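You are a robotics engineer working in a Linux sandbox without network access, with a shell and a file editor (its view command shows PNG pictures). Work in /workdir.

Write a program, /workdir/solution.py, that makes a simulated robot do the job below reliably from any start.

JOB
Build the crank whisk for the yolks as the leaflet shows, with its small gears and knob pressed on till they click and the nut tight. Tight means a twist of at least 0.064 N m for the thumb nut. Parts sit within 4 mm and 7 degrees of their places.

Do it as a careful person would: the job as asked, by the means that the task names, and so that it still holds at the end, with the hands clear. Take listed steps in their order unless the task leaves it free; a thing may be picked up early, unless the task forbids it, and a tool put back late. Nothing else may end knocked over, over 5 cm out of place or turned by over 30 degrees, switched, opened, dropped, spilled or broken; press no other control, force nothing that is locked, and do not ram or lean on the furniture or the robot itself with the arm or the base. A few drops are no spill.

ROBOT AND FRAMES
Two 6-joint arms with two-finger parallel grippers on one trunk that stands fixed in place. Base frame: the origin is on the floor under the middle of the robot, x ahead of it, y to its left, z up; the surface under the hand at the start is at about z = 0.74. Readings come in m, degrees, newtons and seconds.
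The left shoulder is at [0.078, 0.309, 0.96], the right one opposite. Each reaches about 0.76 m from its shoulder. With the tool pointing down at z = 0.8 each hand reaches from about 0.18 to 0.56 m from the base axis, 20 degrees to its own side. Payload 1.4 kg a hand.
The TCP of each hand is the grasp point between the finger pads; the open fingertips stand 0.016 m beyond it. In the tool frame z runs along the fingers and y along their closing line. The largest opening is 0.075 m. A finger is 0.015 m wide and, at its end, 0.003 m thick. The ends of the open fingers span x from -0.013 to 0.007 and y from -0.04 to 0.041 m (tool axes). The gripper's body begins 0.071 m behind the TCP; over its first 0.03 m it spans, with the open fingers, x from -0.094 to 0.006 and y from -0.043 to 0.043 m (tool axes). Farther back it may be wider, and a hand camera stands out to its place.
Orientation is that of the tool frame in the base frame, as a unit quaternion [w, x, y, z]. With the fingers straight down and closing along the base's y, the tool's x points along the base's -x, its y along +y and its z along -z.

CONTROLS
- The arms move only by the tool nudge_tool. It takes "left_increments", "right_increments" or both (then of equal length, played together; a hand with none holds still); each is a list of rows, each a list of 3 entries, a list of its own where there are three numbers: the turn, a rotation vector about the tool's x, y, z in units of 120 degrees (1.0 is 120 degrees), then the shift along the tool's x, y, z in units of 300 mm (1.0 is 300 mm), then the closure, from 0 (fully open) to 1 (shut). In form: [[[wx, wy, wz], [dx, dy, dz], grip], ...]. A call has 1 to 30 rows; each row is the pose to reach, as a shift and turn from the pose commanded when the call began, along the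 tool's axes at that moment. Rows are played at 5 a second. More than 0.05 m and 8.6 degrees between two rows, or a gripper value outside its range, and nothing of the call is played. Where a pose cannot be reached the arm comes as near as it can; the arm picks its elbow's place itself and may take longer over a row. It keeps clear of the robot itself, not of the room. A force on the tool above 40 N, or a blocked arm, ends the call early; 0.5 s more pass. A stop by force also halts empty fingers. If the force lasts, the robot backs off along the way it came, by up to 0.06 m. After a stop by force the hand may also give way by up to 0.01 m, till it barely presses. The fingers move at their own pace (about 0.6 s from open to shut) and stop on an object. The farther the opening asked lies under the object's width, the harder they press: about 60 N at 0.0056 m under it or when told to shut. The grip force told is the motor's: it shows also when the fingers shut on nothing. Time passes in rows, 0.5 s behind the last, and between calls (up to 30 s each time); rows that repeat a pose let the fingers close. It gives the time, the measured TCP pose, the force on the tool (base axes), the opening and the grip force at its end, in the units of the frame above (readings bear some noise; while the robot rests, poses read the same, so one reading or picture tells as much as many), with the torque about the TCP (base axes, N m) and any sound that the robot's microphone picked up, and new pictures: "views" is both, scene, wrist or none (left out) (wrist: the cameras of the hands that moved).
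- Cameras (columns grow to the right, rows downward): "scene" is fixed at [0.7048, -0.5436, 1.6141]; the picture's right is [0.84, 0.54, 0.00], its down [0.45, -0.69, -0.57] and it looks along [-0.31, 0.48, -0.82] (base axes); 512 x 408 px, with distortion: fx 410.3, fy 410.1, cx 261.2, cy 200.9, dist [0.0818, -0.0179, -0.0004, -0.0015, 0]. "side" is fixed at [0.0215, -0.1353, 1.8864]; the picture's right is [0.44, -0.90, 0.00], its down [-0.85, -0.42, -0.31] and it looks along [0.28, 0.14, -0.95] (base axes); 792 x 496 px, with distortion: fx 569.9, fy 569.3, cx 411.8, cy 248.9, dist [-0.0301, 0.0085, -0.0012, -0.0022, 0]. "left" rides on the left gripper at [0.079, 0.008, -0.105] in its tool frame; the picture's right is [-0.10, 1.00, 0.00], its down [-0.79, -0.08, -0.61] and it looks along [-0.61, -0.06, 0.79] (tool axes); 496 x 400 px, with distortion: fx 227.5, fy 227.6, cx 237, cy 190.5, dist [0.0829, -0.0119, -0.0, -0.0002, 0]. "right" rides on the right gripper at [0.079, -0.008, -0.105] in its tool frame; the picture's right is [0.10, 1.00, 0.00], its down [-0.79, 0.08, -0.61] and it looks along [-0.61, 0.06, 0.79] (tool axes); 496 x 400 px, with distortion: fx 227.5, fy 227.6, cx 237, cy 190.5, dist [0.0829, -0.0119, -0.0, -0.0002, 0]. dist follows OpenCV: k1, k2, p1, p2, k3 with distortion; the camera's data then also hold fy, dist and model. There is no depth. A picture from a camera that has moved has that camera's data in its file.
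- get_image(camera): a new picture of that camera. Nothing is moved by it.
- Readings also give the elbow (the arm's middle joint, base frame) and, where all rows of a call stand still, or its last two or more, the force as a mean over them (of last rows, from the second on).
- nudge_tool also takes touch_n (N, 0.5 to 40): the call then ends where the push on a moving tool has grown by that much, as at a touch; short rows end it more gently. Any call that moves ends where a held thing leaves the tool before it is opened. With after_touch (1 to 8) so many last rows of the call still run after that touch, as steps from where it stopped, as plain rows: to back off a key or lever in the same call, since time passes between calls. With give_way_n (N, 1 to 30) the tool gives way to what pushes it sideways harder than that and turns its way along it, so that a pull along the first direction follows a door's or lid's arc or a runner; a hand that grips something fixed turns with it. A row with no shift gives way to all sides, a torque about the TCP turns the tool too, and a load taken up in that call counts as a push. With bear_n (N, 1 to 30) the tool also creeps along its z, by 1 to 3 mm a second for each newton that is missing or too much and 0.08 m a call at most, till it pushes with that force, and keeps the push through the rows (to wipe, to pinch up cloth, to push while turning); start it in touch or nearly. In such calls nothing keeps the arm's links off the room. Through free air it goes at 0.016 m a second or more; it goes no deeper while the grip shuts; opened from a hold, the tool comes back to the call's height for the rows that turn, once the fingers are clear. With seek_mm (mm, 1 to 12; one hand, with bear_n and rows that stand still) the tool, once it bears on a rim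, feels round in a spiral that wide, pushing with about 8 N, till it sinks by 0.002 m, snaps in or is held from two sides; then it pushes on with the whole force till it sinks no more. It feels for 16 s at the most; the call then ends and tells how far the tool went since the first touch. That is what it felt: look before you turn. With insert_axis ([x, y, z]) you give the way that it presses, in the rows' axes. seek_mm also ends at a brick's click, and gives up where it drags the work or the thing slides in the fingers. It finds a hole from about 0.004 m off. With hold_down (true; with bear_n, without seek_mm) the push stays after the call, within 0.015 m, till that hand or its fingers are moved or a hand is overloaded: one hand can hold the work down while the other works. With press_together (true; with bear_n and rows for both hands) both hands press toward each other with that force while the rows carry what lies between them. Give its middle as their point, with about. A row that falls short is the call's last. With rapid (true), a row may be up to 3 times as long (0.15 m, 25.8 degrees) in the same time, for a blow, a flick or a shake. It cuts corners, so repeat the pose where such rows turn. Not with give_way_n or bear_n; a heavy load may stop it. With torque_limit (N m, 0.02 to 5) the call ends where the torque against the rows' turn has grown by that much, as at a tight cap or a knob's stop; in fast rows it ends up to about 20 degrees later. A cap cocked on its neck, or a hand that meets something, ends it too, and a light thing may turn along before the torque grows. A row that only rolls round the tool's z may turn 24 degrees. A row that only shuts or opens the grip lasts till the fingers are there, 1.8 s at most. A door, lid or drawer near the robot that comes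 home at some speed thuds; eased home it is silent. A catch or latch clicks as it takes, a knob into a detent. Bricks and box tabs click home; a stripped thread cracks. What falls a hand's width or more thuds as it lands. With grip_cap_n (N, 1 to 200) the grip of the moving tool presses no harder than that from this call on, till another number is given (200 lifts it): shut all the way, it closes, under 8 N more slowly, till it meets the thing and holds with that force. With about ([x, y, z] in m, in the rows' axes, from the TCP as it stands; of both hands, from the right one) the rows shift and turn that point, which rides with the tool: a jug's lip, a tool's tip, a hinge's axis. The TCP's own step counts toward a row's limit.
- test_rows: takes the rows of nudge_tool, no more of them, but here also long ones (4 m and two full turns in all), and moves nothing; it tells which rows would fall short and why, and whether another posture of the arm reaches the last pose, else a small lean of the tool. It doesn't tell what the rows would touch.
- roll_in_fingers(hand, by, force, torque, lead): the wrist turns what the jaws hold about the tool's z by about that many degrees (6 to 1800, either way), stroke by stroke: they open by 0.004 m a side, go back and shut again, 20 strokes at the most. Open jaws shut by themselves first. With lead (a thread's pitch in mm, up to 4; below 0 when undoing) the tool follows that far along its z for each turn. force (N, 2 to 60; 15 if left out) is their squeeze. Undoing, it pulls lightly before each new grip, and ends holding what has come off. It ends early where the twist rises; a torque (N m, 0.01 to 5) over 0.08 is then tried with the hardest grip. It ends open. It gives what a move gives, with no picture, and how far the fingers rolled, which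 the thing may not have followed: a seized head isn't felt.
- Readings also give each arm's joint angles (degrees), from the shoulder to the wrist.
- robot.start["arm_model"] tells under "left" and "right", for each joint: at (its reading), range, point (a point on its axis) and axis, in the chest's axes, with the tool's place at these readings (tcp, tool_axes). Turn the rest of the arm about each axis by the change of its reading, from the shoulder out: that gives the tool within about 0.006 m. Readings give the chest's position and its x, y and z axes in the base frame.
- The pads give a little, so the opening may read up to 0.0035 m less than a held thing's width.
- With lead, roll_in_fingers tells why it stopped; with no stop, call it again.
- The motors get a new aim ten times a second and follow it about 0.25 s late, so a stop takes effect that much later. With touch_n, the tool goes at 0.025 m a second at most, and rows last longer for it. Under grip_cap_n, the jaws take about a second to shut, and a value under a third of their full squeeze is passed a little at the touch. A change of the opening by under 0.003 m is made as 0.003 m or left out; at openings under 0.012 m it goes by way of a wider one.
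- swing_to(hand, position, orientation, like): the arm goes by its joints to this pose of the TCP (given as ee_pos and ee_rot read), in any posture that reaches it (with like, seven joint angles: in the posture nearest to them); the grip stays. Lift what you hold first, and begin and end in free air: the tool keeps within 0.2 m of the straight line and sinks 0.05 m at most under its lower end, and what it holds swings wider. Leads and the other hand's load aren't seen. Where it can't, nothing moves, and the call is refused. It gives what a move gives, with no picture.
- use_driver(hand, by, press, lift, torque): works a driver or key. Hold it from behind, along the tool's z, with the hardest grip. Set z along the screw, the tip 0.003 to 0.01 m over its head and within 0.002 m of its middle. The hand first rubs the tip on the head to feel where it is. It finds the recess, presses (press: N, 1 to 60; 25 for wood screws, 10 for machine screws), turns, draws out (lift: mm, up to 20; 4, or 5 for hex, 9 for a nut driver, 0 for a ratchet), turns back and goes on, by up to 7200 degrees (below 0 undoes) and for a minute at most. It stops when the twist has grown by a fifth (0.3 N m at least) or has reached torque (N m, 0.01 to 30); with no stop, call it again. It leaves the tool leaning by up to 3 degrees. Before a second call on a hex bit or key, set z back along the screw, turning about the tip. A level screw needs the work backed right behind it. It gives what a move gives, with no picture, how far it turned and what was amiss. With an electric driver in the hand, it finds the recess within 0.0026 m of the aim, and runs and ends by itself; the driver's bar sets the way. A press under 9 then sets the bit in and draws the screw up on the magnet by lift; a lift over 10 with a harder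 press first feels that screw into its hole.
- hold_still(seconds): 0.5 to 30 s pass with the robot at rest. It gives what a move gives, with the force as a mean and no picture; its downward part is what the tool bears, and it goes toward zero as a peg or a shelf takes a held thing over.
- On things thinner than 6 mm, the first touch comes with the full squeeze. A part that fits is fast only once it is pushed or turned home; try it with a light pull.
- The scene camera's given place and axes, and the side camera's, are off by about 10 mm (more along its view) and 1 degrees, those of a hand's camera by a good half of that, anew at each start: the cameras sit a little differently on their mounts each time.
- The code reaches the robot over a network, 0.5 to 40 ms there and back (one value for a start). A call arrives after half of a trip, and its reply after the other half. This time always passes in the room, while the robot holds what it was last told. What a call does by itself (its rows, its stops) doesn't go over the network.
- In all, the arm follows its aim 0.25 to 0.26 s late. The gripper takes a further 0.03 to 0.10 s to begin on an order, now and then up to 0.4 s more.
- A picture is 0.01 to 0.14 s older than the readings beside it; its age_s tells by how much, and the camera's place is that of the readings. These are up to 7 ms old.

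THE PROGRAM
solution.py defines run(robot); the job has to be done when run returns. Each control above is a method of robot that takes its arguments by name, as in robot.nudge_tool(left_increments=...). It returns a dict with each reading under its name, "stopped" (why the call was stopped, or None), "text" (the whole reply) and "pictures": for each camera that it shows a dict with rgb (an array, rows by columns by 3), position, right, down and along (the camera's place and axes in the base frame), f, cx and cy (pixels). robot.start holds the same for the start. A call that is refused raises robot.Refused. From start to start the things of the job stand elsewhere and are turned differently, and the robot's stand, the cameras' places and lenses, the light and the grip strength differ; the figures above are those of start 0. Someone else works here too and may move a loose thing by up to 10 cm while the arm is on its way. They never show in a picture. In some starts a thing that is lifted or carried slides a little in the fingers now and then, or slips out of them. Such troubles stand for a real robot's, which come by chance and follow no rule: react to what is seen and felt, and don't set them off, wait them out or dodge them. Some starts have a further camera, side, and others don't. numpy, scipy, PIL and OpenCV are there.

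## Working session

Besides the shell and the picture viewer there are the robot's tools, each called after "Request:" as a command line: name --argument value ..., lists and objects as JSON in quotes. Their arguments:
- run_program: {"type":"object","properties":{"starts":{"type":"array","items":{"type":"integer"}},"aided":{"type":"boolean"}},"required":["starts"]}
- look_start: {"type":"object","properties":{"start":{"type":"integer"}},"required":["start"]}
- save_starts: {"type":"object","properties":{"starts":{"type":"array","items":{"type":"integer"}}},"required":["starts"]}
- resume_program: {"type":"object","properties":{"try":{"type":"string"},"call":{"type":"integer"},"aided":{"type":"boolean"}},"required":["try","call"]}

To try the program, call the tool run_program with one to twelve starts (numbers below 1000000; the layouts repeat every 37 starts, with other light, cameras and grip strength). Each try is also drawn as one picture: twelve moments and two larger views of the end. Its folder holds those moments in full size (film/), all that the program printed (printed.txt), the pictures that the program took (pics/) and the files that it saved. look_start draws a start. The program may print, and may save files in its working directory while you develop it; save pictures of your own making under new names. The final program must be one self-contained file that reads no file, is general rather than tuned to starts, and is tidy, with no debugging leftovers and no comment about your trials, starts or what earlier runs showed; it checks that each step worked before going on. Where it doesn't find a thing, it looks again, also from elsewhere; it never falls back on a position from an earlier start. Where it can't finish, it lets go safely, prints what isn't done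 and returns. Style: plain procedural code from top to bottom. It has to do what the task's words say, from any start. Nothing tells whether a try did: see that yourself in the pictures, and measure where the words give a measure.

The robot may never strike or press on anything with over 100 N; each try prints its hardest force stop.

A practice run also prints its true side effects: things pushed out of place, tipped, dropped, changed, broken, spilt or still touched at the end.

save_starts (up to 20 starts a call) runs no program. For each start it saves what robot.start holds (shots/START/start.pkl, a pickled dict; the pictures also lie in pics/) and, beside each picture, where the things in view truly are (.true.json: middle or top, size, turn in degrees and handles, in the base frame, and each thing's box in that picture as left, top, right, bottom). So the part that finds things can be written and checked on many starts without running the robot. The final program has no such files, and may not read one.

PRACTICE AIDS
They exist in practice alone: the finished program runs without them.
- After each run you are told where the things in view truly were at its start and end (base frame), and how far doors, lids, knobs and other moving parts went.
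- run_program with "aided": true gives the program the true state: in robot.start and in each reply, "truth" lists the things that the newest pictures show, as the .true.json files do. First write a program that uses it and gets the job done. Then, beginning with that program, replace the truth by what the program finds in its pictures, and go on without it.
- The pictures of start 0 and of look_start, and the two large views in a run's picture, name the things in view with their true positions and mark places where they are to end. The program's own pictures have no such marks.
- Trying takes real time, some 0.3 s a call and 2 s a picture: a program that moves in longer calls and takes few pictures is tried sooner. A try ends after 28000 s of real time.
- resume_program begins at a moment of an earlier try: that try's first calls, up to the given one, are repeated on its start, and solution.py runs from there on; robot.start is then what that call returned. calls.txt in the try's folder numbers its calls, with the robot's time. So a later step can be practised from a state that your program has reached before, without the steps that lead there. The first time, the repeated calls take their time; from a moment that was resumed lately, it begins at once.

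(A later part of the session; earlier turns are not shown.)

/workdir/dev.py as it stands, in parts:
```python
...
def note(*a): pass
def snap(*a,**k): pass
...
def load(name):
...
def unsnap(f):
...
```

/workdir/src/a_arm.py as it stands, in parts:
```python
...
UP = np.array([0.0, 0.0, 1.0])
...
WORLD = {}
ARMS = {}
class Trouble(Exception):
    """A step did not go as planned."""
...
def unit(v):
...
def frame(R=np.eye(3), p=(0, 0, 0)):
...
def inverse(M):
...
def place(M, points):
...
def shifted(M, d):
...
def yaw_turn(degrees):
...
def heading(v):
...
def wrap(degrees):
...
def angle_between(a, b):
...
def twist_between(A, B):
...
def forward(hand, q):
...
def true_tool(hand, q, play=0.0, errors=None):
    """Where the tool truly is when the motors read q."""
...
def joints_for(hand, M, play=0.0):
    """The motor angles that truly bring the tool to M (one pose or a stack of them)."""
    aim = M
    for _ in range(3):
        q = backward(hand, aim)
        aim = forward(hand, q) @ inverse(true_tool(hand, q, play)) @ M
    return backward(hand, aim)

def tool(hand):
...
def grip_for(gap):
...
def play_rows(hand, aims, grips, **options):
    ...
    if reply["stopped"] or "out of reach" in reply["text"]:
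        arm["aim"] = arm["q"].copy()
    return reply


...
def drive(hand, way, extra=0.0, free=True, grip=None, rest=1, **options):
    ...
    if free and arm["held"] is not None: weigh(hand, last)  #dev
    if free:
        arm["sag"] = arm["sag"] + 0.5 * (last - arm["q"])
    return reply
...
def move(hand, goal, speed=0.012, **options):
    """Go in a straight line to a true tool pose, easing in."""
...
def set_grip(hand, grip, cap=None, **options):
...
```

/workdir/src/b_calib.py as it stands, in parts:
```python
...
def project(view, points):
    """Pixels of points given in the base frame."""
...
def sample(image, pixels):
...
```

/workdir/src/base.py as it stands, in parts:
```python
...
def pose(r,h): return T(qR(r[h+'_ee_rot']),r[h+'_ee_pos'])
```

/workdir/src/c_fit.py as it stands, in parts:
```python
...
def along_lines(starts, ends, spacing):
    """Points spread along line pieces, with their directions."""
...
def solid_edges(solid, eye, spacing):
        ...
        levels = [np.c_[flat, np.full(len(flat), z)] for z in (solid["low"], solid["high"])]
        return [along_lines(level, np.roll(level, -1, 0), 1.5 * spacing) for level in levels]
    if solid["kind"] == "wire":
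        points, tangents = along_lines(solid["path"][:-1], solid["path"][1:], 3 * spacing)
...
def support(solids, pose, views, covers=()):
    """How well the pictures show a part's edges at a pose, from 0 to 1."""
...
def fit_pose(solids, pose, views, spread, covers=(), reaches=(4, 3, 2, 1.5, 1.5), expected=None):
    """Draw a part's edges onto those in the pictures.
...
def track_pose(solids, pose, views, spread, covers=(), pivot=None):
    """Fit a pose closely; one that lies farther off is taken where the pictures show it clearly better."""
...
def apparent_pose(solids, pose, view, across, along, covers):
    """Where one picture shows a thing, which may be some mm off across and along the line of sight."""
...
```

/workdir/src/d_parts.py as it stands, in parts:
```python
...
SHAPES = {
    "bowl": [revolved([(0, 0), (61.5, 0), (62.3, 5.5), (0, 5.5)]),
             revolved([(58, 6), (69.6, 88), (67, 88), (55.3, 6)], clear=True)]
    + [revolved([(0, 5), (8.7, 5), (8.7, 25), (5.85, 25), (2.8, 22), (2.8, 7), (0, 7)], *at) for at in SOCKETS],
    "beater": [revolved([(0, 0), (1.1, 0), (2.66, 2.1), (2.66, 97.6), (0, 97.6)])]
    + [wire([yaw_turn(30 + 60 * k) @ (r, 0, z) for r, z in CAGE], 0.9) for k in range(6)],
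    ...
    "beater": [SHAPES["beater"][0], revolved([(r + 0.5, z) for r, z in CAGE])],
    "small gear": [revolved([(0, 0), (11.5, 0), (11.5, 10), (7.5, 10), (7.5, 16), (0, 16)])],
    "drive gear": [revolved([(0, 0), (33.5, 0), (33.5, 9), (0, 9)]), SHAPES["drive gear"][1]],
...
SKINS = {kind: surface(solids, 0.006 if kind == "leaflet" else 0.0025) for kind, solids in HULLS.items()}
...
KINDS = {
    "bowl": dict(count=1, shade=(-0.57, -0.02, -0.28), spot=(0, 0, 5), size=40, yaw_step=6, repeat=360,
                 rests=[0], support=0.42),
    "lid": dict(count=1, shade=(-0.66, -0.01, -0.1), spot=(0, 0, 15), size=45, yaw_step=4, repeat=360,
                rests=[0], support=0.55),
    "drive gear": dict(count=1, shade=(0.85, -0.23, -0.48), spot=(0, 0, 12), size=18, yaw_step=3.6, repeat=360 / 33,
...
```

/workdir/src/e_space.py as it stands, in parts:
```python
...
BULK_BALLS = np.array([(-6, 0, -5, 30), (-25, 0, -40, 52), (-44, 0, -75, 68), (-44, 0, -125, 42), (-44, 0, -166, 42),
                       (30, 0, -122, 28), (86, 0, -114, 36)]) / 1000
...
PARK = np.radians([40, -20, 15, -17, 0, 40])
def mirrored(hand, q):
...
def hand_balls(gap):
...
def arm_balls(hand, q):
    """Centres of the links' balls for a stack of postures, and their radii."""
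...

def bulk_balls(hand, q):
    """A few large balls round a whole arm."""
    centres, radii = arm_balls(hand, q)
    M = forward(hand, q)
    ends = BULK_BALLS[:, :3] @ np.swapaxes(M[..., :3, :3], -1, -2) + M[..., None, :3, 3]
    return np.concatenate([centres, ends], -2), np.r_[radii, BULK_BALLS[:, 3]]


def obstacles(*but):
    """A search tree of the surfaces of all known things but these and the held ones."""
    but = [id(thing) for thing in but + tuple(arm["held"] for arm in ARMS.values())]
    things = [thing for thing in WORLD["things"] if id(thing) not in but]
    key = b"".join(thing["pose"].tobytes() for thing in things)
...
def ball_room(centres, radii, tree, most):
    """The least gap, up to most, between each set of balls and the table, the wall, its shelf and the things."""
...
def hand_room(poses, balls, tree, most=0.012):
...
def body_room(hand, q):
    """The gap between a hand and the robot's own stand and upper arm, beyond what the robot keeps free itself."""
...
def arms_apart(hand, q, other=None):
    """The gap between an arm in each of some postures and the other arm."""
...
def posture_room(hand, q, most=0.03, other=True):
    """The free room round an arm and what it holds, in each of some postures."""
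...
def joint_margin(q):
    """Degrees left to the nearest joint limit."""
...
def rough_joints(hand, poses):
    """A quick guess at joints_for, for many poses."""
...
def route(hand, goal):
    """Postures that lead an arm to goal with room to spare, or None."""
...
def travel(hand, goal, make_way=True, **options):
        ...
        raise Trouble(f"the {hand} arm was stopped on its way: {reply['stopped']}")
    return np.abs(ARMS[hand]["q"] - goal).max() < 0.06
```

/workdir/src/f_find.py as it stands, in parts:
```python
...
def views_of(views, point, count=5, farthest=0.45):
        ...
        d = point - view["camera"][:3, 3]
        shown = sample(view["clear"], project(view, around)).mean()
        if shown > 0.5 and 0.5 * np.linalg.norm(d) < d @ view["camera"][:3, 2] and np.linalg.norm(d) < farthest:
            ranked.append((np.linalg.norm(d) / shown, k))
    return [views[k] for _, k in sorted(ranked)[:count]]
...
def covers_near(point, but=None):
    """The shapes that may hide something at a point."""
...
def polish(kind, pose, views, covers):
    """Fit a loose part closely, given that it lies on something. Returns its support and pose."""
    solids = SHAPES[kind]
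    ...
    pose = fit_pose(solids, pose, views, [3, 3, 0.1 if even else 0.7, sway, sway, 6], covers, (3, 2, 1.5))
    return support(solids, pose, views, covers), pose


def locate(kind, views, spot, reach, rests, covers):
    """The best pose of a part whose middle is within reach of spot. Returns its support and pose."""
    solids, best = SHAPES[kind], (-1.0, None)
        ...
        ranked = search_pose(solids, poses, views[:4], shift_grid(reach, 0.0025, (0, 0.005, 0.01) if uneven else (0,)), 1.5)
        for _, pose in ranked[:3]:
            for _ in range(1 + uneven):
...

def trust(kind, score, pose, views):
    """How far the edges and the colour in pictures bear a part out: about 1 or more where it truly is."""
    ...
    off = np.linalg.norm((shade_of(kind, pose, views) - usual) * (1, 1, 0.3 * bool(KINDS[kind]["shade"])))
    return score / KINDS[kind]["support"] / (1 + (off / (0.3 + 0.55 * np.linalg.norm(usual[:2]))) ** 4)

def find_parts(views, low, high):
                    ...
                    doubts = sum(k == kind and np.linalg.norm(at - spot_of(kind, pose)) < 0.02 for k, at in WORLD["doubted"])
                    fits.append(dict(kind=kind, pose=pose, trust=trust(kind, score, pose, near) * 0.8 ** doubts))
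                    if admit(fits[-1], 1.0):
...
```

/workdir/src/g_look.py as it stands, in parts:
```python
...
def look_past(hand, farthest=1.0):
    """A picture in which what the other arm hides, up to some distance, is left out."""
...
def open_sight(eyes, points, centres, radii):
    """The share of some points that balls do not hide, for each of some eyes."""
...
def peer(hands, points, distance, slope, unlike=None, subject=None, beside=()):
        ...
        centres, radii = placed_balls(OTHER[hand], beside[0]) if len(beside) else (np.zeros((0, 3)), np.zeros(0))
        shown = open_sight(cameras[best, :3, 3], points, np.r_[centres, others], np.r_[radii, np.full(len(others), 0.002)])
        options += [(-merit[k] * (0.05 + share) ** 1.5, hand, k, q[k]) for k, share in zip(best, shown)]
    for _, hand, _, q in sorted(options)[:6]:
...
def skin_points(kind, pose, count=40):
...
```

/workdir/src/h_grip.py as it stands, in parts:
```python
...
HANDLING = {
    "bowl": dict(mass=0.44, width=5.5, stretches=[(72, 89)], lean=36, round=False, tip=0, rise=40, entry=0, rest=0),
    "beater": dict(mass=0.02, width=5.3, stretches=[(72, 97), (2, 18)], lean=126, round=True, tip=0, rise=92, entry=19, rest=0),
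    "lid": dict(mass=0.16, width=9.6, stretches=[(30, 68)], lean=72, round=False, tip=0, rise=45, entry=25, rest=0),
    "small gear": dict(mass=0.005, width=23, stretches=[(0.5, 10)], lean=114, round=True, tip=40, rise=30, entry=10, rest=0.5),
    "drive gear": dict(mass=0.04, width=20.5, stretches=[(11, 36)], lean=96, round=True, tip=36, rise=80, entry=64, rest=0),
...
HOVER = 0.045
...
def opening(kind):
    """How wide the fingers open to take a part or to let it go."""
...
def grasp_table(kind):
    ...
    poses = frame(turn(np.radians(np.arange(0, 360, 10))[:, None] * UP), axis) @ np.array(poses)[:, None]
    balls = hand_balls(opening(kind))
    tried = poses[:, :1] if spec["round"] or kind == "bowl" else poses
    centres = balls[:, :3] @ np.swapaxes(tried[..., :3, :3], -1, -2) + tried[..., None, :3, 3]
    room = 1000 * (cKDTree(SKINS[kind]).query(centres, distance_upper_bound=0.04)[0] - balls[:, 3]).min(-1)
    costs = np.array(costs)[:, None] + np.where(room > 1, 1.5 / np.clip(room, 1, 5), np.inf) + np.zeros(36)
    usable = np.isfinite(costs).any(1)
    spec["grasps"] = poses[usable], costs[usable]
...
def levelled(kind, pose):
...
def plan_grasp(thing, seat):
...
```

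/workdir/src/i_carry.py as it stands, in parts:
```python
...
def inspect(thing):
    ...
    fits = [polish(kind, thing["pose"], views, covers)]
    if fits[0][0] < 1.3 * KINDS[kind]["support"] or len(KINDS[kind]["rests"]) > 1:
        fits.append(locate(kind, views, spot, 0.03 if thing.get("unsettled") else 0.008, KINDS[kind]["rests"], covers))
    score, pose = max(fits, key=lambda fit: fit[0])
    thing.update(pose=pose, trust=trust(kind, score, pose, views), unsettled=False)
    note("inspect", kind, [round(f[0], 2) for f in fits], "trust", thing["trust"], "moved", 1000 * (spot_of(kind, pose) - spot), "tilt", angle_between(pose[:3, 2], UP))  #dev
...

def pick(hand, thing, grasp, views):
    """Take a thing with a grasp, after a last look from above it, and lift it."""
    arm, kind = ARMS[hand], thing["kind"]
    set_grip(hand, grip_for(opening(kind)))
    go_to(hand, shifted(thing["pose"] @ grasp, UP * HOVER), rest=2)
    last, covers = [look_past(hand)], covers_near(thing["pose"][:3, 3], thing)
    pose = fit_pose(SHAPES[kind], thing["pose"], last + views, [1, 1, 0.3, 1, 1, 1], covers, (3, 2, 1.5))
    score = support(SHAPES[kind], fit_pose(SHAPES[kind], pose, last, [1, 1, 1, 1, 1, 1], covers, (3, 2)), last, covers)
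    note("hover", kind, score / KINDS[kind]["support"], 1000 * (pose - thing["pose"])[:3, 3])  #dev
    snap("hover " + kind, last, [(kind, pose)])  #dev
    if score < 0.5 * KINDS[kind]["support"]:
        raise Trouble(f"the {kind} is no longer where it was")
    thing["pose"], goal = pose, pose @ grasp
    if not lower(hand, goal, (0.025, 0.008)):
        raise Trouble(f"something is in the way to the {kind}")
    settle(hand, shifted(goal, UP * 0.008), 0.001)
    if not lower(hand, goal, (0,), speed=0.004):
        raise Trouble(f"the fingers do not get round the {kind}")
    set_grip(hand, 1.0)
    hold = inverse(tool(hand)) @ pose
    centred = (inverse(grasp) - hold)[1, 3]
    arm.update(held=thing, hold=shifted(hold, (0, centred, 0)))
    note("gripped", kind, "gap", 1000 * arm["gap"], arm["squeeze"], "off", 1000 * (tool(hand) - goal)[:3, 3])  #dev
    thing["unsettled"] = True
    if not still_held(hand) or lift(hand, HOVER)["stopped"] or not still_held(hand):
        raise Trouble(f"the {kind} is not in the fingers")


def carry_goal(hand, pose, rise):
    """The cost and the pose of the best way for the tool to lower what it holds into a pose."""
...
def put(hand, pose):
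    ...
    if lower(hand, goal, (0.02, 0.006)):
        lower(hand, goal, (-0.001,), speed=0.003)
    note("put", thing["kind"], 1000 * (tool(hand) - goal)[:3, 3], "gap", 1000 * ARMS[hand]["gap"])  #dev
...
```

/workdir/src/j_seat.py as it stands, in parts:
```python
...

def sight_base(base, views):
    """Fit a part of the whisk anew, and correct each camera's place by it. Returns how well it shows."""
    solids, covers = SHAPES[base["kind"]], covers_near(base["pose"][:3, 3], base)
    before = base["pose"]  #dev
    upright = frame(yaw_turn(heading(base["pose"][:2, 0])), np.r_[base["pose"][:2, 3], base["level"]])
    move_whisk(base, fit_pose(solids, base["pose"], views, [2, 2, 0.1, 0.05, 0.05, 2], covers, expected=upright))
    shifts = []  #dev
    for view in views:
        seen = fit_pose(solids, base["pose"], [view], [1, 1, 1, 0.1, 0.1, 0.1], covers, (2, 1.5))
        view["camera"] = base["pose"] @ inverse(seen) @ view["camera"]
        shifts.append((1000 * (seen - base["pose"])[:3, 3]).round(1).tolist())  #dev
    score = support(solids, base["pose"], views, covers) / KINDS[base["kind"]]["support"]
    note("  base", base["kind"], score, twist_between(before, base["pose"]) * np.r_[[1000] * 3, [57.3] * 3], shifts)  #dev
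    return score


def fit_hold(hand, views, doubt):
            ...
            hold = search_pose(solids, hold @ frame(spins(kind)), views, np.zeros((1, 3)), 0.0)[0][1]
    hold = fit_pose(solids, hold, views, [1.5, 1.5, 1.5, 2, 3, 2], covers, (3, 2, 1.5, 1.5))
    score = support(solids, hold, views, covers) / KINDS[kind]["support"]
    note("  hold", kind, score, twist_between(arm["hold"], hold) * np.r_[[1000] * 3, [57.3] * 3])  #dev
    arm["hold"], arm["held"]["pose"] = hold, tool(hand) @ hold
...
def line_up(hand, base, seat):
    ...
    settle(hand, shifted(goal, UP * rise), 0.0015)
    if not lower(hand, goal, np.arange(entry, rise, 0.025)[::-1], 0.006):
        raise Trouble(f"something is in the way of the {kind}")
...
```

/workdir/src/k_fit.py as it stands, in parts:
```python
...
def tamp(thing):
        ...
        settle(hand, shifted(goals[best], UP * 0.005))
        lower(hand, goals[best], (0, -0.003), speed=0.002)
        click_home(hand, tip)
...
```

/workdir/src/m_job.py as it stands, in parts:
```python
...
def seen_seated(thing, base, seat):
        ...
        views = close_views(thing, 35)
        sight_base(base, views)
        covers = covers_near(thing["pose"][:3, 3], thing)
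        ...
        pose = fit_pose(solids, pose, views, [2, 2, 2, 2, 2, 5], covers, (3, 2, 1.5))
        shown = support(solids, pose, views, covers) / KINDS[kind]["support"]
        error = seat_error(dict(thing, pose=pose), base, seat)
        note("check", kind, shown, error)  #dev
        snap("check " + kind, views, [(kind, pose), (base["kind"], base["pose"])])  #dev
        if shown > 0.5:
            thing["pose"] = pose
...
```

```bash
cd /workdir && cp -r src tmp/src_025 && cat > t.py <<'E'
from dev import *
from multiprocessing import Pool
cv2.setNumThreads(1)
kind=sys.argv[1]
def one(f):
    V,items,tr=unsnap(f); pose=items[0][1]; me=min([t for t in WORLD['things'] if t['kind']==kind],key=lambda t:np.linalg.norm(t['pose'][:3,3]-pose[:3,3]))
    T=min([t for t in tr if kind.split()[-1] in t['name'] and kind.split()[0] in t['name']],key=lambda t:np.linalg.norm(t['centre']-pose[:3,3]))
    for v in V: ARMS.setdefault(v['hand'],{})
    covers=covers_near(pose[:3,3],me); t0=time.time()
    s,p=locate(kind,V,np.array(T['centre'])+(0.004,-.003,0),.01,KINDS[kind]['rests'],covers)
    e=1000*(place(p,(SKINS[kind].min(0)+SKINS[kind].max(0))/2)-T['centre'])
    return '%s:%.2f/%.2f e%.0f t%.0f(%d) y%.0f'%(f.split('start')[1].split('_')[0].replace('/s','.'),support(SHAPES[kind],pose,V,covers),s,np.linalg.norm(e),angle_between(p[:3,2],UP)-T['tilt'],T['tilt'],wrap(heading(p[:2,2])-T['yaw']) if T['tilt']>30 else 0)
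with Pool(2) as P: print(' | '.join(P.map(one,sorted(glob.glob(f"runs/025_start*/s*_inspect{kind.replace(' ','')}.pgz")))))
E
time python3 t.py 'small gear'
python3 - <<'E'
def sub(f,a,b,n=1):
    s=open(f).read(); assert s.count(a)>=1,(f,a); open(f,'w').write(s.replace(a,b,n))
sub('src/d_parts.py','[(0, 0), (11.5, 0), (11.5, 10), (7.5, 10), (7.5, 16), (0, 16)]','[(0, 0), (11.5, 0), (11.5, 8), (10.5, 10), (7.5, 10), (7.5, 16), (0, 16)]')
E
python3 t.py 'small gear'
python3 - <<'E'
def sub(f,a,b,n=1):
    s=open(f).read(); assert s.count(a)>=1,(f,a); open(f,'w').write(s.replace(a,b,n))
sub('src/c_fit.py','''        return [along_lines(level, np.roll(level, -1, 0), 1.5 * spacing) for level in levels]
''','''        sides = unit(np.roll(levels[0], -1, 0) - levels[0])
        sharp = np.cross(np.roll(sides, 1, 0), sides)[:, 2] > 0.7
        return [along_lines(level, np.roll(level, -1, 0), 1.5 * spacing) for level in levels] \\
            + [along_lines(levels[0][sharp], levels[1][sharp], 2 * spacing)]
''')
E
python3 t.py 'small gear'
```

```text
2.0341:0.59/0.59 e10 t0(0) y0 | 2.0388:0.40/0.40 e10 t-1(117) y42 | 2.0395:0.42/0.41 e10 t-1(117) y44 | 2.0402:0.47/0.47 e10 t1(117) y42 | 2.0408:0.55/0.55 e11 t0(117) y42 | 2.0414:0.38/0.38 e10 t0(117) y43 | 2.0421:0.43/0.43 e10 t1(117) y42 | 2.0427:0.34/0.34 e10 t-1(117) y44 | 2.0434:0.46/0.46 e10 t0(117) y42 | 3.0361:0.48/0.48 e3 t1(0) y0 | 3.0457:0.58/0.58 e2 t0(0) y0 | 3.0508:0.48/0.48 e3 t0(0) y0 | 4.0366:0.51/0.51 e3 t0(0) y0 | 4.0411:0.41/0.41 e3 t0(0) y0 | 5.0365:0.62/0.62 e2 t0(0) y0 | 5.0376:0.50/0.50 e2 t0(0) y0 | 5.0427:0.56/0.56 e2 t0(0) y0 | 6.0491:0.58/0.58 e4 t0(0) y0 | 6.0550:0.54/0.54 e4 t0(0) y0 | 6.0565:0.51/0.51 e4 t0(0) y0 | 7.0334:0.62/0.62 e3 t0(0) y0 | 7.0399:0.26/0.19 e15 t-2(117) y-141 | 7.0409:0.26/0.23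 e6 t-15(117) y-142 | 7.0419:0.25/0.57 e18 t15(117) y-29 | 7.0428:0.23/0.28 e19 t9(117) y-27 | 7.0438:0.16/0.23 e15 t-2(117) y-138 | 7.0489:0.38/0.21 e4 t-2(117) y-152 | 7.0630:0.18/0.25 e15 t-19(117) y-29 | 7.0681:0.27/0.17 e3 t-3(117) y-159 | 7.0690:0.27/0.23 e5 t-2(117) y-130 | 7.0699:0.19/0.13 e6 t-0(117) y-165 | 7.0719:0.48/0.48 e2 t0(0) y0
2.0341:0.59/0.59 e10 t0(0) y0 | 2.0388:0.40/0.46 e10 t-0(117) y43 | 2.0395:0.42/0.47 e10 t0(117) y42 | 2.0402:0.47/0.52 e10 t1(117) y42 | 2.0408:0.55/0.54 e11 t0(117) y42 | 2.0414:0.38/0.43 e10 t0(117) y43 | 2.0421:0.43/0.47 e10 t0(117) y42 | 2.0427:0.34/0.44 e10 t0(117) y42 | 2.0434:0.46/0.50 e10 t0(117) y42 | 3.0361:0.48/0.48 e3 t1(0) y0 | 3.0457:0.58/0.58 e2 t0(0) y0 | 3.0508:0.48/0.48 e3 t0(0) y0 | 4.0366:0.51/0.51 e3 t0(0) y0 | 4.0411:0.41/0.41 e3 t0(0) y0 | 5.0365:0.62/0.62 e2 t0(0) y0 | 5.0376:0.50/0.50 e2 t0(0) y0 | 5.0427:0.56/0.56 e2 t0(0) y0 | 6.0491:0.58/0.58 e4 t0(0) y0 | 6.0550:0.54/0.54 e4 t0(0) y0 | 6.0565:0.51/0.51 e4 t0(0) y0 | 7.0334:0.62/0.62 e3 t0(0) y0 | 7.0399:0.26/0.17 e15 t-0(117) y-146 | 7.0409:0.26/0.25 e8 t-3(117) y-135 | 7.0419:0.25/0.56 e18 t16(117) y-29 | 7.0428:0.23/0.35 e19 t12(117) y-28 | 7.0438:0.16/0.22 e16 t-2(117) y-137 | 7.0489:0.38/0.23 e8 t2(117) y-128 | 7.0630:0.18/0.25 e14 t-19(117) y-29 | 7.0681:0.27/0.17 e13 t1(117) y-28 | 7.0690:0.27/0.21 e11 t-0(117) y-135 | 7.0699:0.19/0.19 e8 t0(117) y-167 | 7.0719:0.48/0.48 e2 t0(0) y0
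2.0341:0.58/0.58 e10 t0(0) y0 | 2.0388:0.41/0.48 e10 t-0(117) y43 | 2.0395:0.47/0.51 e10 t0(117) y42 | 2.0402:0.50/0.55 e10 t1(117) y42 | 2.0408:0.56/0.54 e11 t0(117) y42 | 2.0414:0.40/0.46 e10 t0(117) y43 | 2.0421:0.44/0.49 e10 t0(117) y42 | 2.0427:0.38/0.49 e10 t0(117) y42 | 2.0434:0.50/0.53 e10 t0(117) y42 | 3.0361:0.46/0.46 e3 t1(0) y0 | 3.0457:0.49/0.50 e2 t0(0) y0 | 3.0508:0.49/0.49 e3 t0(0) y0 | 4.0366:0.48/0.47 e4 t0(0) y0 | 4.0411:0.40/0.40 e3 t0(0) y0 | 5.0365:0.55/0.55 e2 t0(0) y0 | 5.0376:0.46/0.46 e2 t0(0) y0 | 5.0427:0.52/0.51 e2 t0(0) y0 | 6.0491:0.56/0.56 e4 t0(0) y0 | 6.0550:0.53/0.53 e4 t0(0) y0 | 6.0565:0.51/0.51 e4 t0(0) y0 | 7.0334:0.59/0.59 e3 t0(0) y0 | 7.0399:0.34/0.41 e4 t0(117) y-42 | 7.0409:0.16/0.37 e4 t1(117) y-42 | 7.0419:0.16/0.40 e17 t16(117) y-29 | 7.0428:0.17/0.42 e4 t-0(117) y-42 | 7.0438:0.11/0.37 e3 t1(117) y-42 | 7.0489:0.29/0.28 e21 t-0(117) y-28 | 7.0630:0.13/0.34 e4 t0(117) y-42 | 7.0681:0.33/0.41 e4 t0(117) y-42 | 7.0690:0.34/0.41 e4 t0(117) y-42 | 7.0699:0.28/0.37 e4 t1(117) y-42 | 7.0719:0.49/0.49 e2 t0(0) y0
real	0m21.709s
user	0m39.113s
sys	0m0.412s
```

```bash
cd /workdir && ls runs/025_start2/ck_* | tr '\n' ' '; python3 mont.py tmp/a.png 1 1.0 runs/025_start2/s0388*.jpg; cat >> dev.py <<'E'
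def unck(run,call):
    W,A,T=pickle.load(open(f'/workdir/runs/{run}/ck_{call}.pkl','rb')); WORLD.update(W); ARMS.update(A); WORLD.setdefault('failures',0); WORLD.pop('trees',None)
E
cat > t.py <<'E'
from dev import *
unck('025_start2',384)
V,items,tr=unsnap(glob.glob('runs/025_start2/s0388*.pgz')[0])
th=[t for t in WORLD['things'] if t['kind']=='small gear' and 'level' not in t][0]
print(th['pose'],[(t['kind'],t['pose'][:2,3],round(heading(t['pose'][:2,0]))) for t in WORLD['things'] if np.linalg.norm(t['pose'][:2,3]-th['pose'][:2,3])<.25])
kind='small gear'; G,own=grasp_table(kind); P=levelled(kind,th['pose'])@G
w=np.isfinite(own)&(P[...,2,2]<.05)&(np.abs(P[...,2,1])<.55); P=P[w]; print(len(P)); hand='right'; tree=obstacles(th)
lo,hi=rough_joints(hand,P),rough_joints(hand,shifted(P,UP*HOVER)); m=np.minimum(joint_margin(lo),joint_margin(hi)+1)>2.5
b=np.minimum(body_room(hand,lo),body_room(hand,hi))>0; a=ball_room(*arm_balls(hand,lo),tree,.01)>.005
r=hand_room(P,hand_balls(opening(kind)),tree,.008); print(m.sum(),(m&b).sum(),(m&b&a).sum(),np.sort(r[m&b&a])[-10:]*1000,np.sort(r)[-10:]*1000)
for gap in (.035,.031,.028): print(gap,np.sort(hand_room(P,hand_balls(gap),tree,.008)[m&b&a])[-10:]*1000)
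E
python3 t.py
```

```text
runs/025_start2/ck_103.pkl runs/025_start2/ck_134.pkl runs/025_start2/ck_158.pkl runs/025_start2/ck_183.pkl runs/025_start2/ck_232.pkl runs/025_start2/ck_262.pkl runs/025_start2/ck_311.pkl runs/025_start2/ck_336.pkl runs/025_start2/ck_358.pkl runs/025_start2/ck_384.pkl [[-0.04 -0.95  0.31  0.35]
 [-0.45  0.3   0.84 -0.23]
 [-0.89 -0.11 -0.44  0.75]
 [ 0.    0.    0.    1.  ]] [('green board', array([ 0.44, -0.03]), -87), ('bowl', array([ 0.4 , -0.08]), 97), ('lid', array([ 0.4 , -0.08]), 96), ('drive gear', array([ 0.47, -0.23]), 1), ('small gear', array([ 0.42, -0.06]), 10), ('small gear', array([ 0.35, -0.23]), -95), ('nut', array([ 0.32, -0.01]), 0), ('knob', array([ 0.31, -0.15]), 103), ('beater', array([ 0.42, -0.06]), -6), ('beater', array([ 0.42, -0.1 ]), -4)]
2544
543 543 83 [-2.23 -2.11 -2.09 -1.99 -1.81 -1.81 -1.32 -1.13 -1.13 -1.  ] [1.2  1.66 3.48 4.33 4.54 4.58 6.5  6.87 6.87 7.08]
0.035 [-2.23 -2.11 -2.09 -1.99 -1.81 -1.81 -1.32 -1.13 -1.13 -1.  ]
0.031 [-2.62 -2.44 -2.44 -1.84 -1.79 -1.52 -1.38 -1.33 -1.33 -1.19]
0.028 [-3.06 -3.05 -2.86 -2.86 -2.48 -1.95 -1.76 -1.76 -1.56 -1.38]
```

View /workdir/tmp/a.png

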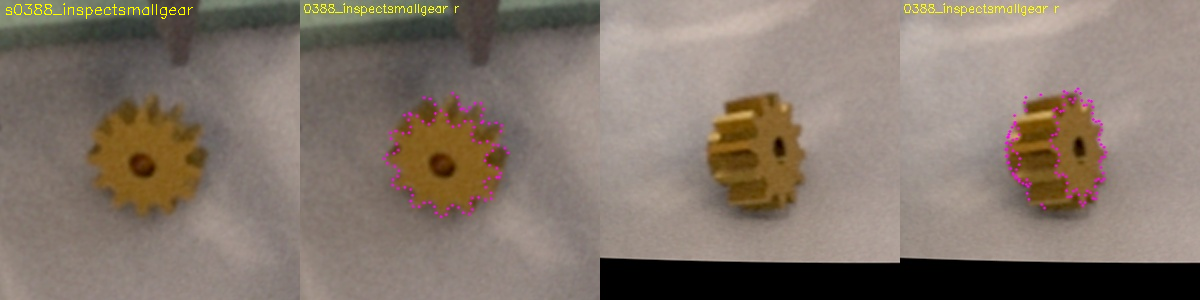

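```bash
cd /workdir && cat > t.py <<'E'
from dev import *
unck('025_start3',1618)
V,items,tr=unsnap(glob.glob('runs/025_start3/s1624*.pgz')[0])
th=[t for t in WORLD['things'] if t['kind']=='knob'][0]; print(WORLD['table'])
seat=built('crank')[0]['pose']@STEPS[-1][2]
for k in range(2):
    hand,grasp,rel=plan_grasp(th,seat); g=th['pose']@grasp; ARMS[hand]['gap']=opening('knob')
    q=joints_for(hand,np.array([g,shifted(g,UP*HOVER)])); print(np.degrees(q),np.degrees(rough_joints(hand,g)),joint_margin(q),posture_room(hand,q),route(hand,q[1]) is None)
    print(1000*(true_tool(hand,q)[0]-g)[:3,3])
V,items,tr=unsnap(glob.glob('runs/025_start3/s1646*.pgz')[0]); print(np.degrees(V[0]['q']), V[0].keys())
E
python3 t.py
```

```text
(np.float64(0.3520000000000002), np.float64(-0.48399999999999976), np.float64(0.7360000000000002))
[[ -15.44   79.84  -54.9   -52.56    3.98 -110.42]
 [ -15.44   76.12  -57.64  -46.09    3.98 -110.42]] [ -15.44   80.42  -54.79  -52.27    3.91 -110.42] [3.58 3.58] [0.   0.02] False
[ 0.   -0.    0.01]
[[ -15.44   79.84  -54.9   -52.56    3.98 -110.42]
 [ -15.44   76.12  -57.64  -46.09    3.98 -110.42]] [ -15.44   80.42  -54.79  -52.27    3.91 -110.42] [3.58 3.58] [0.   0.02] False
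[ 0.   -0.    0.01]
[ -18.53   77.03  -56.95  -50.29   16.06 -108.22] dict_keys(['hand', 'rgb', 'lens', 'q', 'play', 'gap', 'tool', 'camera', 'clear'])
```

```bash
cd /workdir && cat > t.py <<'E'
from dev import *
unck('025_start3',1618)
for n in (1624,1632):
  V,items,tr=unsnap(glob.glob(f'runs/025_start3/s{n}*.pgz')[0])
  th=[t for t in WORLD['things'] if t['kind']=='knob'][0]
  for v in V: ARMS[v['hand']]['q']=v['q']
  ARMS['left']['q']=mirrored('left',PARK)
  seat=built('crank')[0]['pose']@STEPS[-1][2]
  hand,grasp,rel=plan_grasp(th,seat); g=th['pose']@grasp; ARMS[hand]['gap']=opening('knob')
  q=joints_for(hand,np.array([g,shifted(g,UP*HOVER)])); print(np.degrees(q[1]),np.degrees(ARMS[hand]['q']),posture_room(hand,np.array([ARMS[hand]['q'],q[1]])),[route(hand,q[1]) is None for _ in range(8)])
E
python3 t.py; sed -n '1625,1627p' runs/025_start3/calls.txt
```

```text
[ -15.44   76.12  -57.64  -46.09    3.98 -110.42] [-12.75  57.78 -10.28 -95.77 -11.08 -98.07] [0.03 0.02] [False, False, False, False, False, False, False, False]
[ -18.6    78.07  -57.69  -50.1    16.24 -108.42] [ -12.15   65.91  -34.68  -71.5   -11.69 -102.89] [0.03 0.02] [False, False, False, False, False, False, False, False]
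1625 2700.2 s nudge_tool
1626 2702.6 s nudge_tool
1627 2703.3 s nudge_tool
```

```bash
cd /workdir && python3 - <<'E'
import re,numpy as np
np.set_printoptions(precision=2,suppress=True,linewidth=170)
for s in range(2,8):
    R=[l for l in open(f'runs/025_start{s}/mass.txt') if l.split()[1] not in('bowl','lid')]
    A=np.array([[np.array(x.split(),float) for x in re.findall(r'\[(.*?)\]',l)] for l in R])
    print(s,len(A),'err sd',A[:,0].std(0),'sag mean',A[:,1].mean(0),'sd',A[:,1].std(0), 'raw sd',(A[:,0]+A[:,1]).std(0))
    for k in('bowl','lid'):print('   ',k,[float(l.split()[2]) for l in open(f'runs/025_start{s}/mass.txt') if l.split()[1]==k],end='')
    print()
E
```

```text
2 30 err sd [0.09 0.21 0.33 0.49 0.17 0.21] sag mean [-0.13  0.12 -0.23 -0.02  0.13 -0.  ] sd [0.07 0.14 0.45 0.42 0.2  0.11] raw sd [0.09 0.18 0.46 0.53 0.23 0.17]
    bowl [0.452, 0.543]    lid [0.184, 0.091, 0.131, 0.247, 0.191, 0.158, 0.177, 0.214, 0.218]
3 149 err sd [0.12 0.22 0.32 0.44 0.21 0.19] sag mean [-0.14 -0.29  0.47 -0.43  0.2   0.02] sd [0.12 0.19 0.39 0.32 0.24 0.17] raw sd [0.15 0.23 0.41 0.44 0.3  0.22]
    bowl [0.437, 0.537]    lid [0.128, 0.085, 0.075, 0.057, 0.039, 0.093, 0.088, 0.034, 0.057, 0.074, 0.089]
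4 96 err sd [0.1  0.17 0.24 0.22 0.12 0.15] sag mean [ 0.04  0.09 -0.21  0.12  0.06  0.05] sd [0.08 0.11 0.19 0.15 0.1  0.12] raw sd [0.1  0.16 0.23 0.21 0.13 0.17]
    bowl [0.459, 0.488]    lid [0.191, 0.187, 0.21, 0.175, 0.176, 0.174, 0.213, 0.17, 0.186, 0.18, 0.185, 0.176, 0.178]
5 114 err sd [0.12 0.23 0.34 0.34 0.17 0.19] sag mean [-0.04 -0.25 -0.06  0.27  0.21 -0.12] sd [0.13 0.4  0.32 0.26 0.23 0.24] raw sd [0.15 0.45 0.37 0.36 0.25 0.29]
    bowl [0.414, 0.511]    lid [0.172, 0.133, 0.125, 0.085, 0.106, 0.136, 0.125, 0.164, 0.108, 0.152]
6 173 err sd [0.09 0.17 0.3  0.27 0.15 0.15] sag mean [-0.05  0.05 -0.27  0.15 -0.06  0.1 ] sd [0.13 0.14 0.27 0.29 0.11 0.18] raw sd [0.14 0.19 0.35 0.37 0.16 0.22]
    bowl [0.572, 0.503]    lid [0.131, 0.161, -0.066, 0.134, 0.245, 0.104, 0.098, 0.081, 0.073, 0.119, 0.061, 0.071, 0.012, 0.046]
7 113 err sd [0.09 0.19 0.33 0.3  0.19 0.16] sag mean [-0.07 -0.07 -0.17  0.03  0.03  0.11] sd [0.09 0.15 0.26 0.21 0.15 0.24] raw sd [0.12 0.2  0.34 0.3  0.2  0.27]
    bowl [0.47, 0.51]    lid [0.052, 0.156, 0.206, 0.219, 0.133, 0.173, 0.262, 0.292, 0.244, 0.186, 0.227, 0.227, 0.232]
```

```bash
cd /workdir && cat > ed.py <<'E'
def sub(f,a,b,n=1):
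    f=[x for x in __import__('glob').glob(f'/workdir/src/{f}_*.py')][0] if len(f)==1 else f
    s=open(f).read(); assert s.count(a)>=1,(f,a); open(f,'w').write(s.replace(a,b,n))
def fn(f,name,new):
    import re,glob
    f=glob.glob(f'/workdir/src/{f}_*.py')[0]; s=open(f).read()
    m=re.search(r'^def '+name+r'\(.*?(?=^\n\n^\S|\Z)',s,re.S|re.M); assert m,name
    open(f,'w').write(s[:m.start()]+new.strip('\n')+'\n'+s[m.end():])
E
python3 - <<'E'
from ed import *
# polish gives trust
sub('f','''    """Fit a loose part closely, given that it lies on something. Returns its support and pose."""''','''    """Fit a loose part closely, given that it lies on something. Returns the trust in its pose, and that pose."""''')
sub('f','''    return support(solids, pose, views, covers), pose
''','''    return trust(kind, pose, views, covers), pose
''')
sub('f','''within reach of spot. Returns its support and pose."""''','''within reach of spot. Returns the trust in it, and that pose."""''')
sub('f','def trust(kind, score, pose, views):','def trust(kind, pose, views, covers):')
sub('f','''    return score / KINDS[kind]["support"] / (1 +''','''    return shown(kind, pose, views, covers) / (1 +''')
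sub('f','''def trust(kind''','''def shown(kind, pose, views, covers=()):
    """How well pictures show a part's edges: about 1 or more where it truly is."""
    return support(SHAPES[kind], pose, views, covers) / KINDS[kind]["support"]


def trust(kind''')
sub('f','trust=trust(kind, score, pose, near) * 0.8 ** doubts','trust=score * 0.8 ** doubts')
sub('f','for _, pose in ranked[:3]:','for _, pose in ranked[:3 + 2 * uneven]:')
sub('i','if fits[0][0] < 1.3 * KINDS[kind]["support"] or','if fits[0][0] < 1.3 or')
sub('i','trust=trust(kind, score, pose, views), unsettled','trust=score, unsettled')
sub('g','''        shown = open_sight(''','''        shares = open_sight(''')
sub('g','zip(best, shown)]','zip(best, shares)]')
sub('f','''        shown = sample(view["clear"], project(view, around)).mean()
        if shown > 0.5''','''        share = sample(view["clear"], project(view, around)).mean()
        if share > 0.5''')
sub('f','np.linalg.norm(d) / shown, k','np.linalg.norm(d) / share, k')
# moves
sub('a','''    if free:
        arm["sag"] =''','''    if free and np.linalg.norm((forward(hand, last) - forward(hand, arm["q"]))[:3, 3]) < 0.008:
        arm["sag"] =''')
sub('a','''        arm["aim"] = arm["q"].copy()
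    return reply''','''        arm["aim"] = arm["q"].copy()
    if "out of reach" in reply["text"]: note("REACH", hand, np.degrees(arm["q"]).round(), body_room(hand, arm["q"]), arms_apart(hand, arm["q"]), np.degrees(aims[-1]).round())  #dev
    return reply''')
sub('e','''    return np.abs(ARMS[hand]["q"] - goal).max() < 0.06''','''    miss = twist_between(forward(hand, ARMS[hand]["q"]), forward(hand, goal))
    return np.linalg.norm(miss[:3]) < 0.02 and np.linalg.norm(miss[3:]) < 0.07''')
fn('e','bulk_balls','''
def bulk_balls(hand, q):
    """A few large balls round a whole arm and what it holds."""
    arm, balls = ARMS[hand], BULK_BALLS
    if arm["held"] is not None:
        points = skin_points(arm["held"]["kind"], arm["hold"], 30)
        balls = np.r_[balls, np.c_[points, np.full(len(points), 0.008)]]
    centres, radii = arm_balls(hand, q)
    M = forward(hand, q)
    ends = balls[:, :3] @ np.swapaxes(M[..., :3, :3], -1, -2) + M[..., None, :3, 3]
    return np.concatenate([centres, ends], -2), np.r_[radii, balls[:, 3]]
''')
fn('i','settle','''
def settle(hand, goal, tolerance=0.0006, free=True):
    """Bring the tool exactly to a pose."""
    for _ in range(4):
        if move(hand, goal, free=free)["stopped"]:
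            raise Trouble(f"the {hand} hand was stopped: {WORLD['reply']['stopped']}")
        if np.linalg.norm((tool(hand) - goal)[:3, 3]) < tolerance:
            break
''')
fn('i','lower','''
def lower(hand, goal, heights, speed=0.006):
    """Go down to a pose by way of some heights over it. False if something holds the tool up."""
    for height in heights:
        for extra in (0, 0.002, 0.005):
            if move(hand, shifted(goal, UP * (height - extra)), speed, free=height > 0.005 and not extra)["stopped"]:
                raise Trouble(f"the {hand} hand was stopped: {WORLD['reply']['stopped']}")
            over = tool(hand)[2, 3] - goal[2, 3] - height
            if not 0.0025 < over < 0.01:
                break
        if over > 0.0025:
            note("held up at", height, 1000 * (tool(hand) - goal)[:3, 3])  #dev
            return False
    return True
''')
sub('j','[::-1], 0.006):','[::-1]):')
fn('i','pick','''
def pick(hand, thing, grasp, views):
    """Take a thing with a grasp, after a last look from above it, and lift it."""
    arm, kind = ARMS[hand], thing["kind"]
    set_grip(hand, grip_for(opening(kind)))
    go_to(hand, shifted(thing["pose"] @ grasp, UP * HOVER), rest=2)
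    last, covers = look_past(hand), covers_near(thing["pose"][:3, 3], thing)
    pose = fit_pose(SHAPES[kind], thing["pose"], [last] + views, [1, 1, 0.3, 1, 1, 1], covers, (3, 2, 1.5))
    pose = apparent_pose(SHAPES[kind], pose, last, 2.0, 0.3, covers)
    note("hover", kind, shown(kind, pose, [last], covers), 1000 * (pose - thing["pose"])[:3, 3])  #dev
    snap("hover " + kind, [last], [(kind, pose)])  #dev
    if shown(kind, pose, [last], covers) < 0.55:
        raise Trouble(f"the {kind} is no longer where it was")
    thing["unsettled"], goal = True, pose @ grasp
    if not lower(hand, goal, (0.025, 0.008)):
        raise Trouble(f"something is in the way to the {kind}")
    settle(hand, shifted(goal, UP * 0.008), 0.001)
    if not lower(hand, goal, (0,), 0.004):
        raise Trouble(f"the fingers do not get round the {kind}")
    if np.linalg.norm((tool(hand) - goal)[:3, 3] + 0.0005 * UP) > 0.001:
        settle(hand, shifted(goal, -0.0005 * UP), 0.001, False)
    set_grip(hand, 1.0)
    hold = inverse(tool(hand)) @ pose
    centred = (inverse(grasp) - hold)[1, 3]
    arm.update(held=thing, hold=shifted(hold, (0, centred, 0)))
    note("gripped", kind, "gap", 1000 * arm["gap"], arm["squeeze"], "off", 1000 * (tool(hand) - goal)[:3, 3])  #dev
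    if not still_held(hand) or lift(hand, HOVER)["stopped"] or not still_held(hand):
        raise Trouble(f"the {kind} is not in the fingers")
''')
sub('i','(-0.001,), speed=0.003)','(-0.001,), 0.003)')
sub('k','(0, -0.003), speed=0.002)','(0, -0.002), 0.002)')
sub('h','''    balls = hand_balls(opening(kind))
    tried = poses[:, :1] if spec["round"] or kind == "bowl" else poses
    centres = balls[:, :3] @ np.swapaxes(tried[..., :3, :3], -1, -2) + tried[..., None, :3, 3]
    room = 1000 * (cKDTree(SKINS[kind]).query(centres, distance_upper_bound=0.04)[0] - balls[:, 3]).min(-1)
    costs = np.array(costs)[:, None] + np.where(room > 1, 1.5 / np.clip(room, 1, 5), np.inf) + np.zeros(36)
''','''    tried, rooms = poses[:, :1] if spec["round"] or kind == "bowl" else poses, []
    for balls in (hand_balls(opening(kind)), hand_balls(spec["width"] / 1000 + 0.005)):
        centres = balls[:, :3] @ np.swapaxes(tried[..., :3, :3], -1, -2) + tried[..., None, :3, 3]
        rooms.append(1000 * (cKDTree(SKINS[kind]).query(centres, distance_upper_bound=0.04)[0] - balls[:, 3]).min(-1))
    costs = np.array(costs)[:, None] + np.where(np.min(rooms, 0) > 1, 1.5 / np.clip(rooms[0], 1, 5), np.inf) + np.zeros(36)
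''')
fn('j','sight_base','''
def sight_base(base, views):
    """Fit a part of the whisk anew, and correct each camera's place by it. Returns how well it shows."""
    solids, covers = SHAPES[base["kind"]], covers_near(base["pose"][:3, 3], base)
    before = base["pose"]  #dev
    upright = frame(yaw_turn(heading(base["pose"][:2, 0])), np.r_[base["pose"][:2, 3], base["level"]])
    move_whisk(base, track_pose(solids, upright, views, [2.5, 2.5, 0.05, 0.02, 0.02, 3], covers))
    shifts = []  #dev
    for view in views:
        seen = apparent_pose(solids, base["pose"], view, 1.2, 0.8, covers)
        view["camera"] = base["pose"] @ inverse(seen) @ view["camera"]
        shifts.append((1000 * (seen - base["pose"])[:3, 3]).round(1).tolist())  #dev
    note("  base", base["kind"], shown(base["kind"], base["pose"], views, covers), (twist_between(before, base["pose"]) * np.r_[[1000] * 3, [57.3] * 3])[[0, 1, 5]], shifts)  #dev
    return shown(base["kind"], base["pose"], views, covers)
''')
sub('j','''    hold = fit_pose(solids, hold, views, [1.5, 1.5, 1.5, 2, 3, 2], covers, (3, 2, 1.5, 1.5))
    score = support(solids, hold, views, covers) / KINDS[kind]["support"]
''','''    hold = track_pose(solids, hold, views, [1.5, 1.2, 1.5, 2, 3, 2], covers, 0.01 * UP)
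    score = shown(kind, hold, views, covers)
''')
sub('m','''        shown = support(solids, pose, views, covers) / KINDS[kind]["support"]
''','')
sub('m','note("check", kind, shown, error)','note("check", kind, shown(kind, pose, views, covers), error)')
sub('m','if shown > 0.5:','if shown(kind, pose, views, covers) > 0.5:')
fn('k','insert','''
def sink(hand, goal, height, rest):
    """Lower the tool in short steps from a height over a pose, till it is at rest or sticks. Returns its height."""
    target = height
    while height > rest + 0.002 and target > max(height - 0.008, rest - 0.005):
        target -= 0.004
        if move(hand, shifted(goal, UP * target), 0.002, free=False)["stopped"]:
            raise Trouble(f"the {hand} hand was stopped: {WORLD['reply']['stopped']}")
        height = tool(hand)[2, 3] - goal[2, 3]
    note("  sink", 1000 * target, 1000 * height, 1000 * (tool(hand) - goal)[:2, 3])  #dev
    return height


def insert(hand, base, seat, spread):
    """Lower the held part into its seat. Where it meets the rim, it is tried round about, spread far off;
    where it jams, it is rocked. Returns how many mm it stays too high."""
    arm, goal = ARMS[hand], seat_goal(hand, base, seat)
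    spec, foot = HANDLING[arm["held"]["kind"]], arm["hold"][:3, 3]
    entry, rest = spec["entry"] / 1000, spec["rest"] / 1000
    height = sink(hand, goal, entry + 0.004, rest)
    for angle in (0, 120, 240, 60, 180, 300):
        if height < entry - 0.003:
            break
        aside = shifted(goal, yaw_turn(angle) @ (spread, 0, 0))
        settle(hand, shifted(aside, UP * (height + 0.003)), 0.001)
        height = sink(hand, aside, height + 0.003, max(rest, entry - 0.008))
        if height < entry - 0.003:
            goal = aside
            height = sink(hand, goal, height, rest)
    for force in (3, 4, 6):
        if height > rest + 0.002:
            ring = [shifted(goal, yaw_turn(angle) @ (0.001 * force, 0, height)) for angle in range(0, 720, 60)]
            press(hand, ring + [shifted(goal, UP * height)] * 2, foot, force)
            height = sink(hand, goal, tool(hand)[2, 3] - goal[2, 3], rest)
    press(hand, [shifted(goal, UP * max(min(height, rest + 0.01), rest))], foot, 3)
    press(hand, [shifted(goal, UP * (tool(hand) - goal)[2, 3])], foot, 0.5)
    sight_seat(hand, base, 1)
    note("insert", "error", seat_error(arm["held"], base, seat))  #dev
    return seat_error(arm["held"], base, seat)[1] - spec["rest"]
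''')
sub('m','''    for _ in range(3):
        aim(hand, base, seat)
        if insert(hand, base, seat) < 3:''','''    for spread in (0.002, 0.0035):
        aim(hand, base, seat)
        if insert(hand, base, seat, spread) < 3:''')
E
grep -n 'insert' runs/025_start*/log.txt | sed 's/runs.025_start//; s/.log.txt:[0-9]*://; s/ [0-9]*s\]/]/' | awk '{n=NF; s=""; for(i=1;i<=NF;i++) if($i=="error"){s=$(i-4)" "$(i-3)" "$(i-2)" "$(i-1); for(j=i+1;j<=i+3;j++) s=s" "$j}; print $1,s}' | paste - - - | cut -c1-200
```

```text
2[176] (3, 3.9) (-1, 0.2) [ 1.14 -0.22	2[253] (3, 4.9) (-1, 0.4) [ 1.31 -0.18	2[327] (5, 5.8) (1, 0.3) [ 0.76 0.11
2[372] (2, 4.0) (-2, 1.3) [1.21 1.5 0.87	3[232] (-99, 7.3) (-99, -0.0) [ 3.37 -1.	3[296] (3, 13.5) (-99, 1.6) [ 3.9 -0.11
3[349] (5, 5.9) (1, 1.5) [ 3.63 0.61	3[401] (-99, 10.0) (-99, 9.9) [ 1.31 10.85	3[418] (-99, 10.0) (-99, 9.8) [ 1.29 10.93
3[443] (-99, 9.8) (-99, 9.7) [ 0.85 11.03	3[491] (2, 3.0) (-2, 1.1) [0.51 1.3 0.75	3[544] (2, 2.7) (-2, 0.4) [0.45 1.1 0.99
3[606] (4, 5.6) (0, 1.8) [0.76 0.9 0.41	3[699] (-99, 3.5) (-99, 0.7) [ 0.61 1.39	3[762] (4, 4.6) (0, 1.5) [ 1.32 0.97
3[839] (0, 7.9) (-99, 6.5) [3.98 6.5 3.19	4[239] (-99, 4.3) (-99, -0.9) [ 1.68 -1.15	4[293] (3, 4.3) (-1, 0.6) [ 1.74 -0.26
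4[354] (1, 3.2) (-3, -0.9) [ 0.16 -1.3	4[394] (6, 8.2) (2, 2.4) [0.61 0.33 0.21	4[440] (6, 6.4) (2, 2.2) [0.92 0.8 0.33
4[499] (4, 2.3) (0, -0.1) [0.44 0.04 0.32	4[560] (2, 3.1) (-2, 0.7) [ 0.84 0.13	4[603] (4, 5.3) (0, 0.9) [ 0.72 -0.7
4[649] (8, 8.2) (4, 5.5) [1.15 5.44 1.01	4[833] (5, 7.1) (1, 2.3) [ 3.93 -0.26	5[188] (-99, 5.3) (-99, -0.2) [ 2.36 -0.25
5[270] (3, 3.9) (-1, -0.2) [ 4.94 -0.57	5[351] (5, 3.8) (1, 1.3) [ 1. 0.58	5[407] (6, 9.4) (2, 1.8) [0.26 1.45 1.61
5[461] (2, 3.6) (-2, -0.5) [0.47 1.09 0.68	5[544] (4, 4.6) (0, 1.4) [ 1.61 -0.44	5[599] (-2, 2.5) (-6, 1.7) [0.31 2.47 0.15
5[644] (4, 5.8) (0, -0.4) [0.23 0.16 1.14	5[715] (4, 9.9) (0, 6.1) [1.64 6.32 1.13	5[889] (1, 10.9) (-99, 0.3) [ 2.97 -0.15
6[291] (3, 3.5) (-1, -1.1) [ 0.83 -1.81	6[406] (3, 4.9) (-1, -0.1) [ 0.08 -1.42	6[480] (5, 6.4) (1, 1.7) [ 0.11 -0.25
6[532] (2, 3.0) (-2, 1.1) [0.12 1.12 0.27	6[599] (6, 5.8) (2, 2.3) [1.15 0.76 3.28	6[672] (0, 2.7) (-4, -0.1) [ 0.47 -0.16
6[723] (-99, 2.9) (-99, -0.3) [ 1.47 -0.36	6[775] (4, 4.0) (0, -0.2) [ 0.45 -0.34	6[846] (4, 9.3) (0, 5.8) [1.17 5.85 1.1
6[1476] (5, 9.9) (1, 1.0) [2.68 1.04 0.42	7[197] (3, 5.1) (-1, 1.1) [ 1.76 -1.17	7[267] (3, 2.4) (-1, -0.3) [ 1.15 -1.18
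7[320] (1, 3.1) (-3, -0.2) [0.48 0.04 0.37	7[369] (2, 4.8) (-2, 1.2) [0.88 1.61 0.72	7[758] (2, 4.5) (-2, 0.1) [0.64 0.61 0.55
7[815] (4, 6.2) (0, 2.0) [ 0.48 -0.43	7[886] (2, 2.3) (-2, -0.6) [ 0.57 -0.37	7[933] (0, 2.6) (-4, -1.3) [ 1.18 -0.39
7[995] (8, 9.0) (4, 5.5) [0.27 6. 0.75	7[1600] (1, 3.7) (-3, 2.7) [0.31 2.77 0.38	
```

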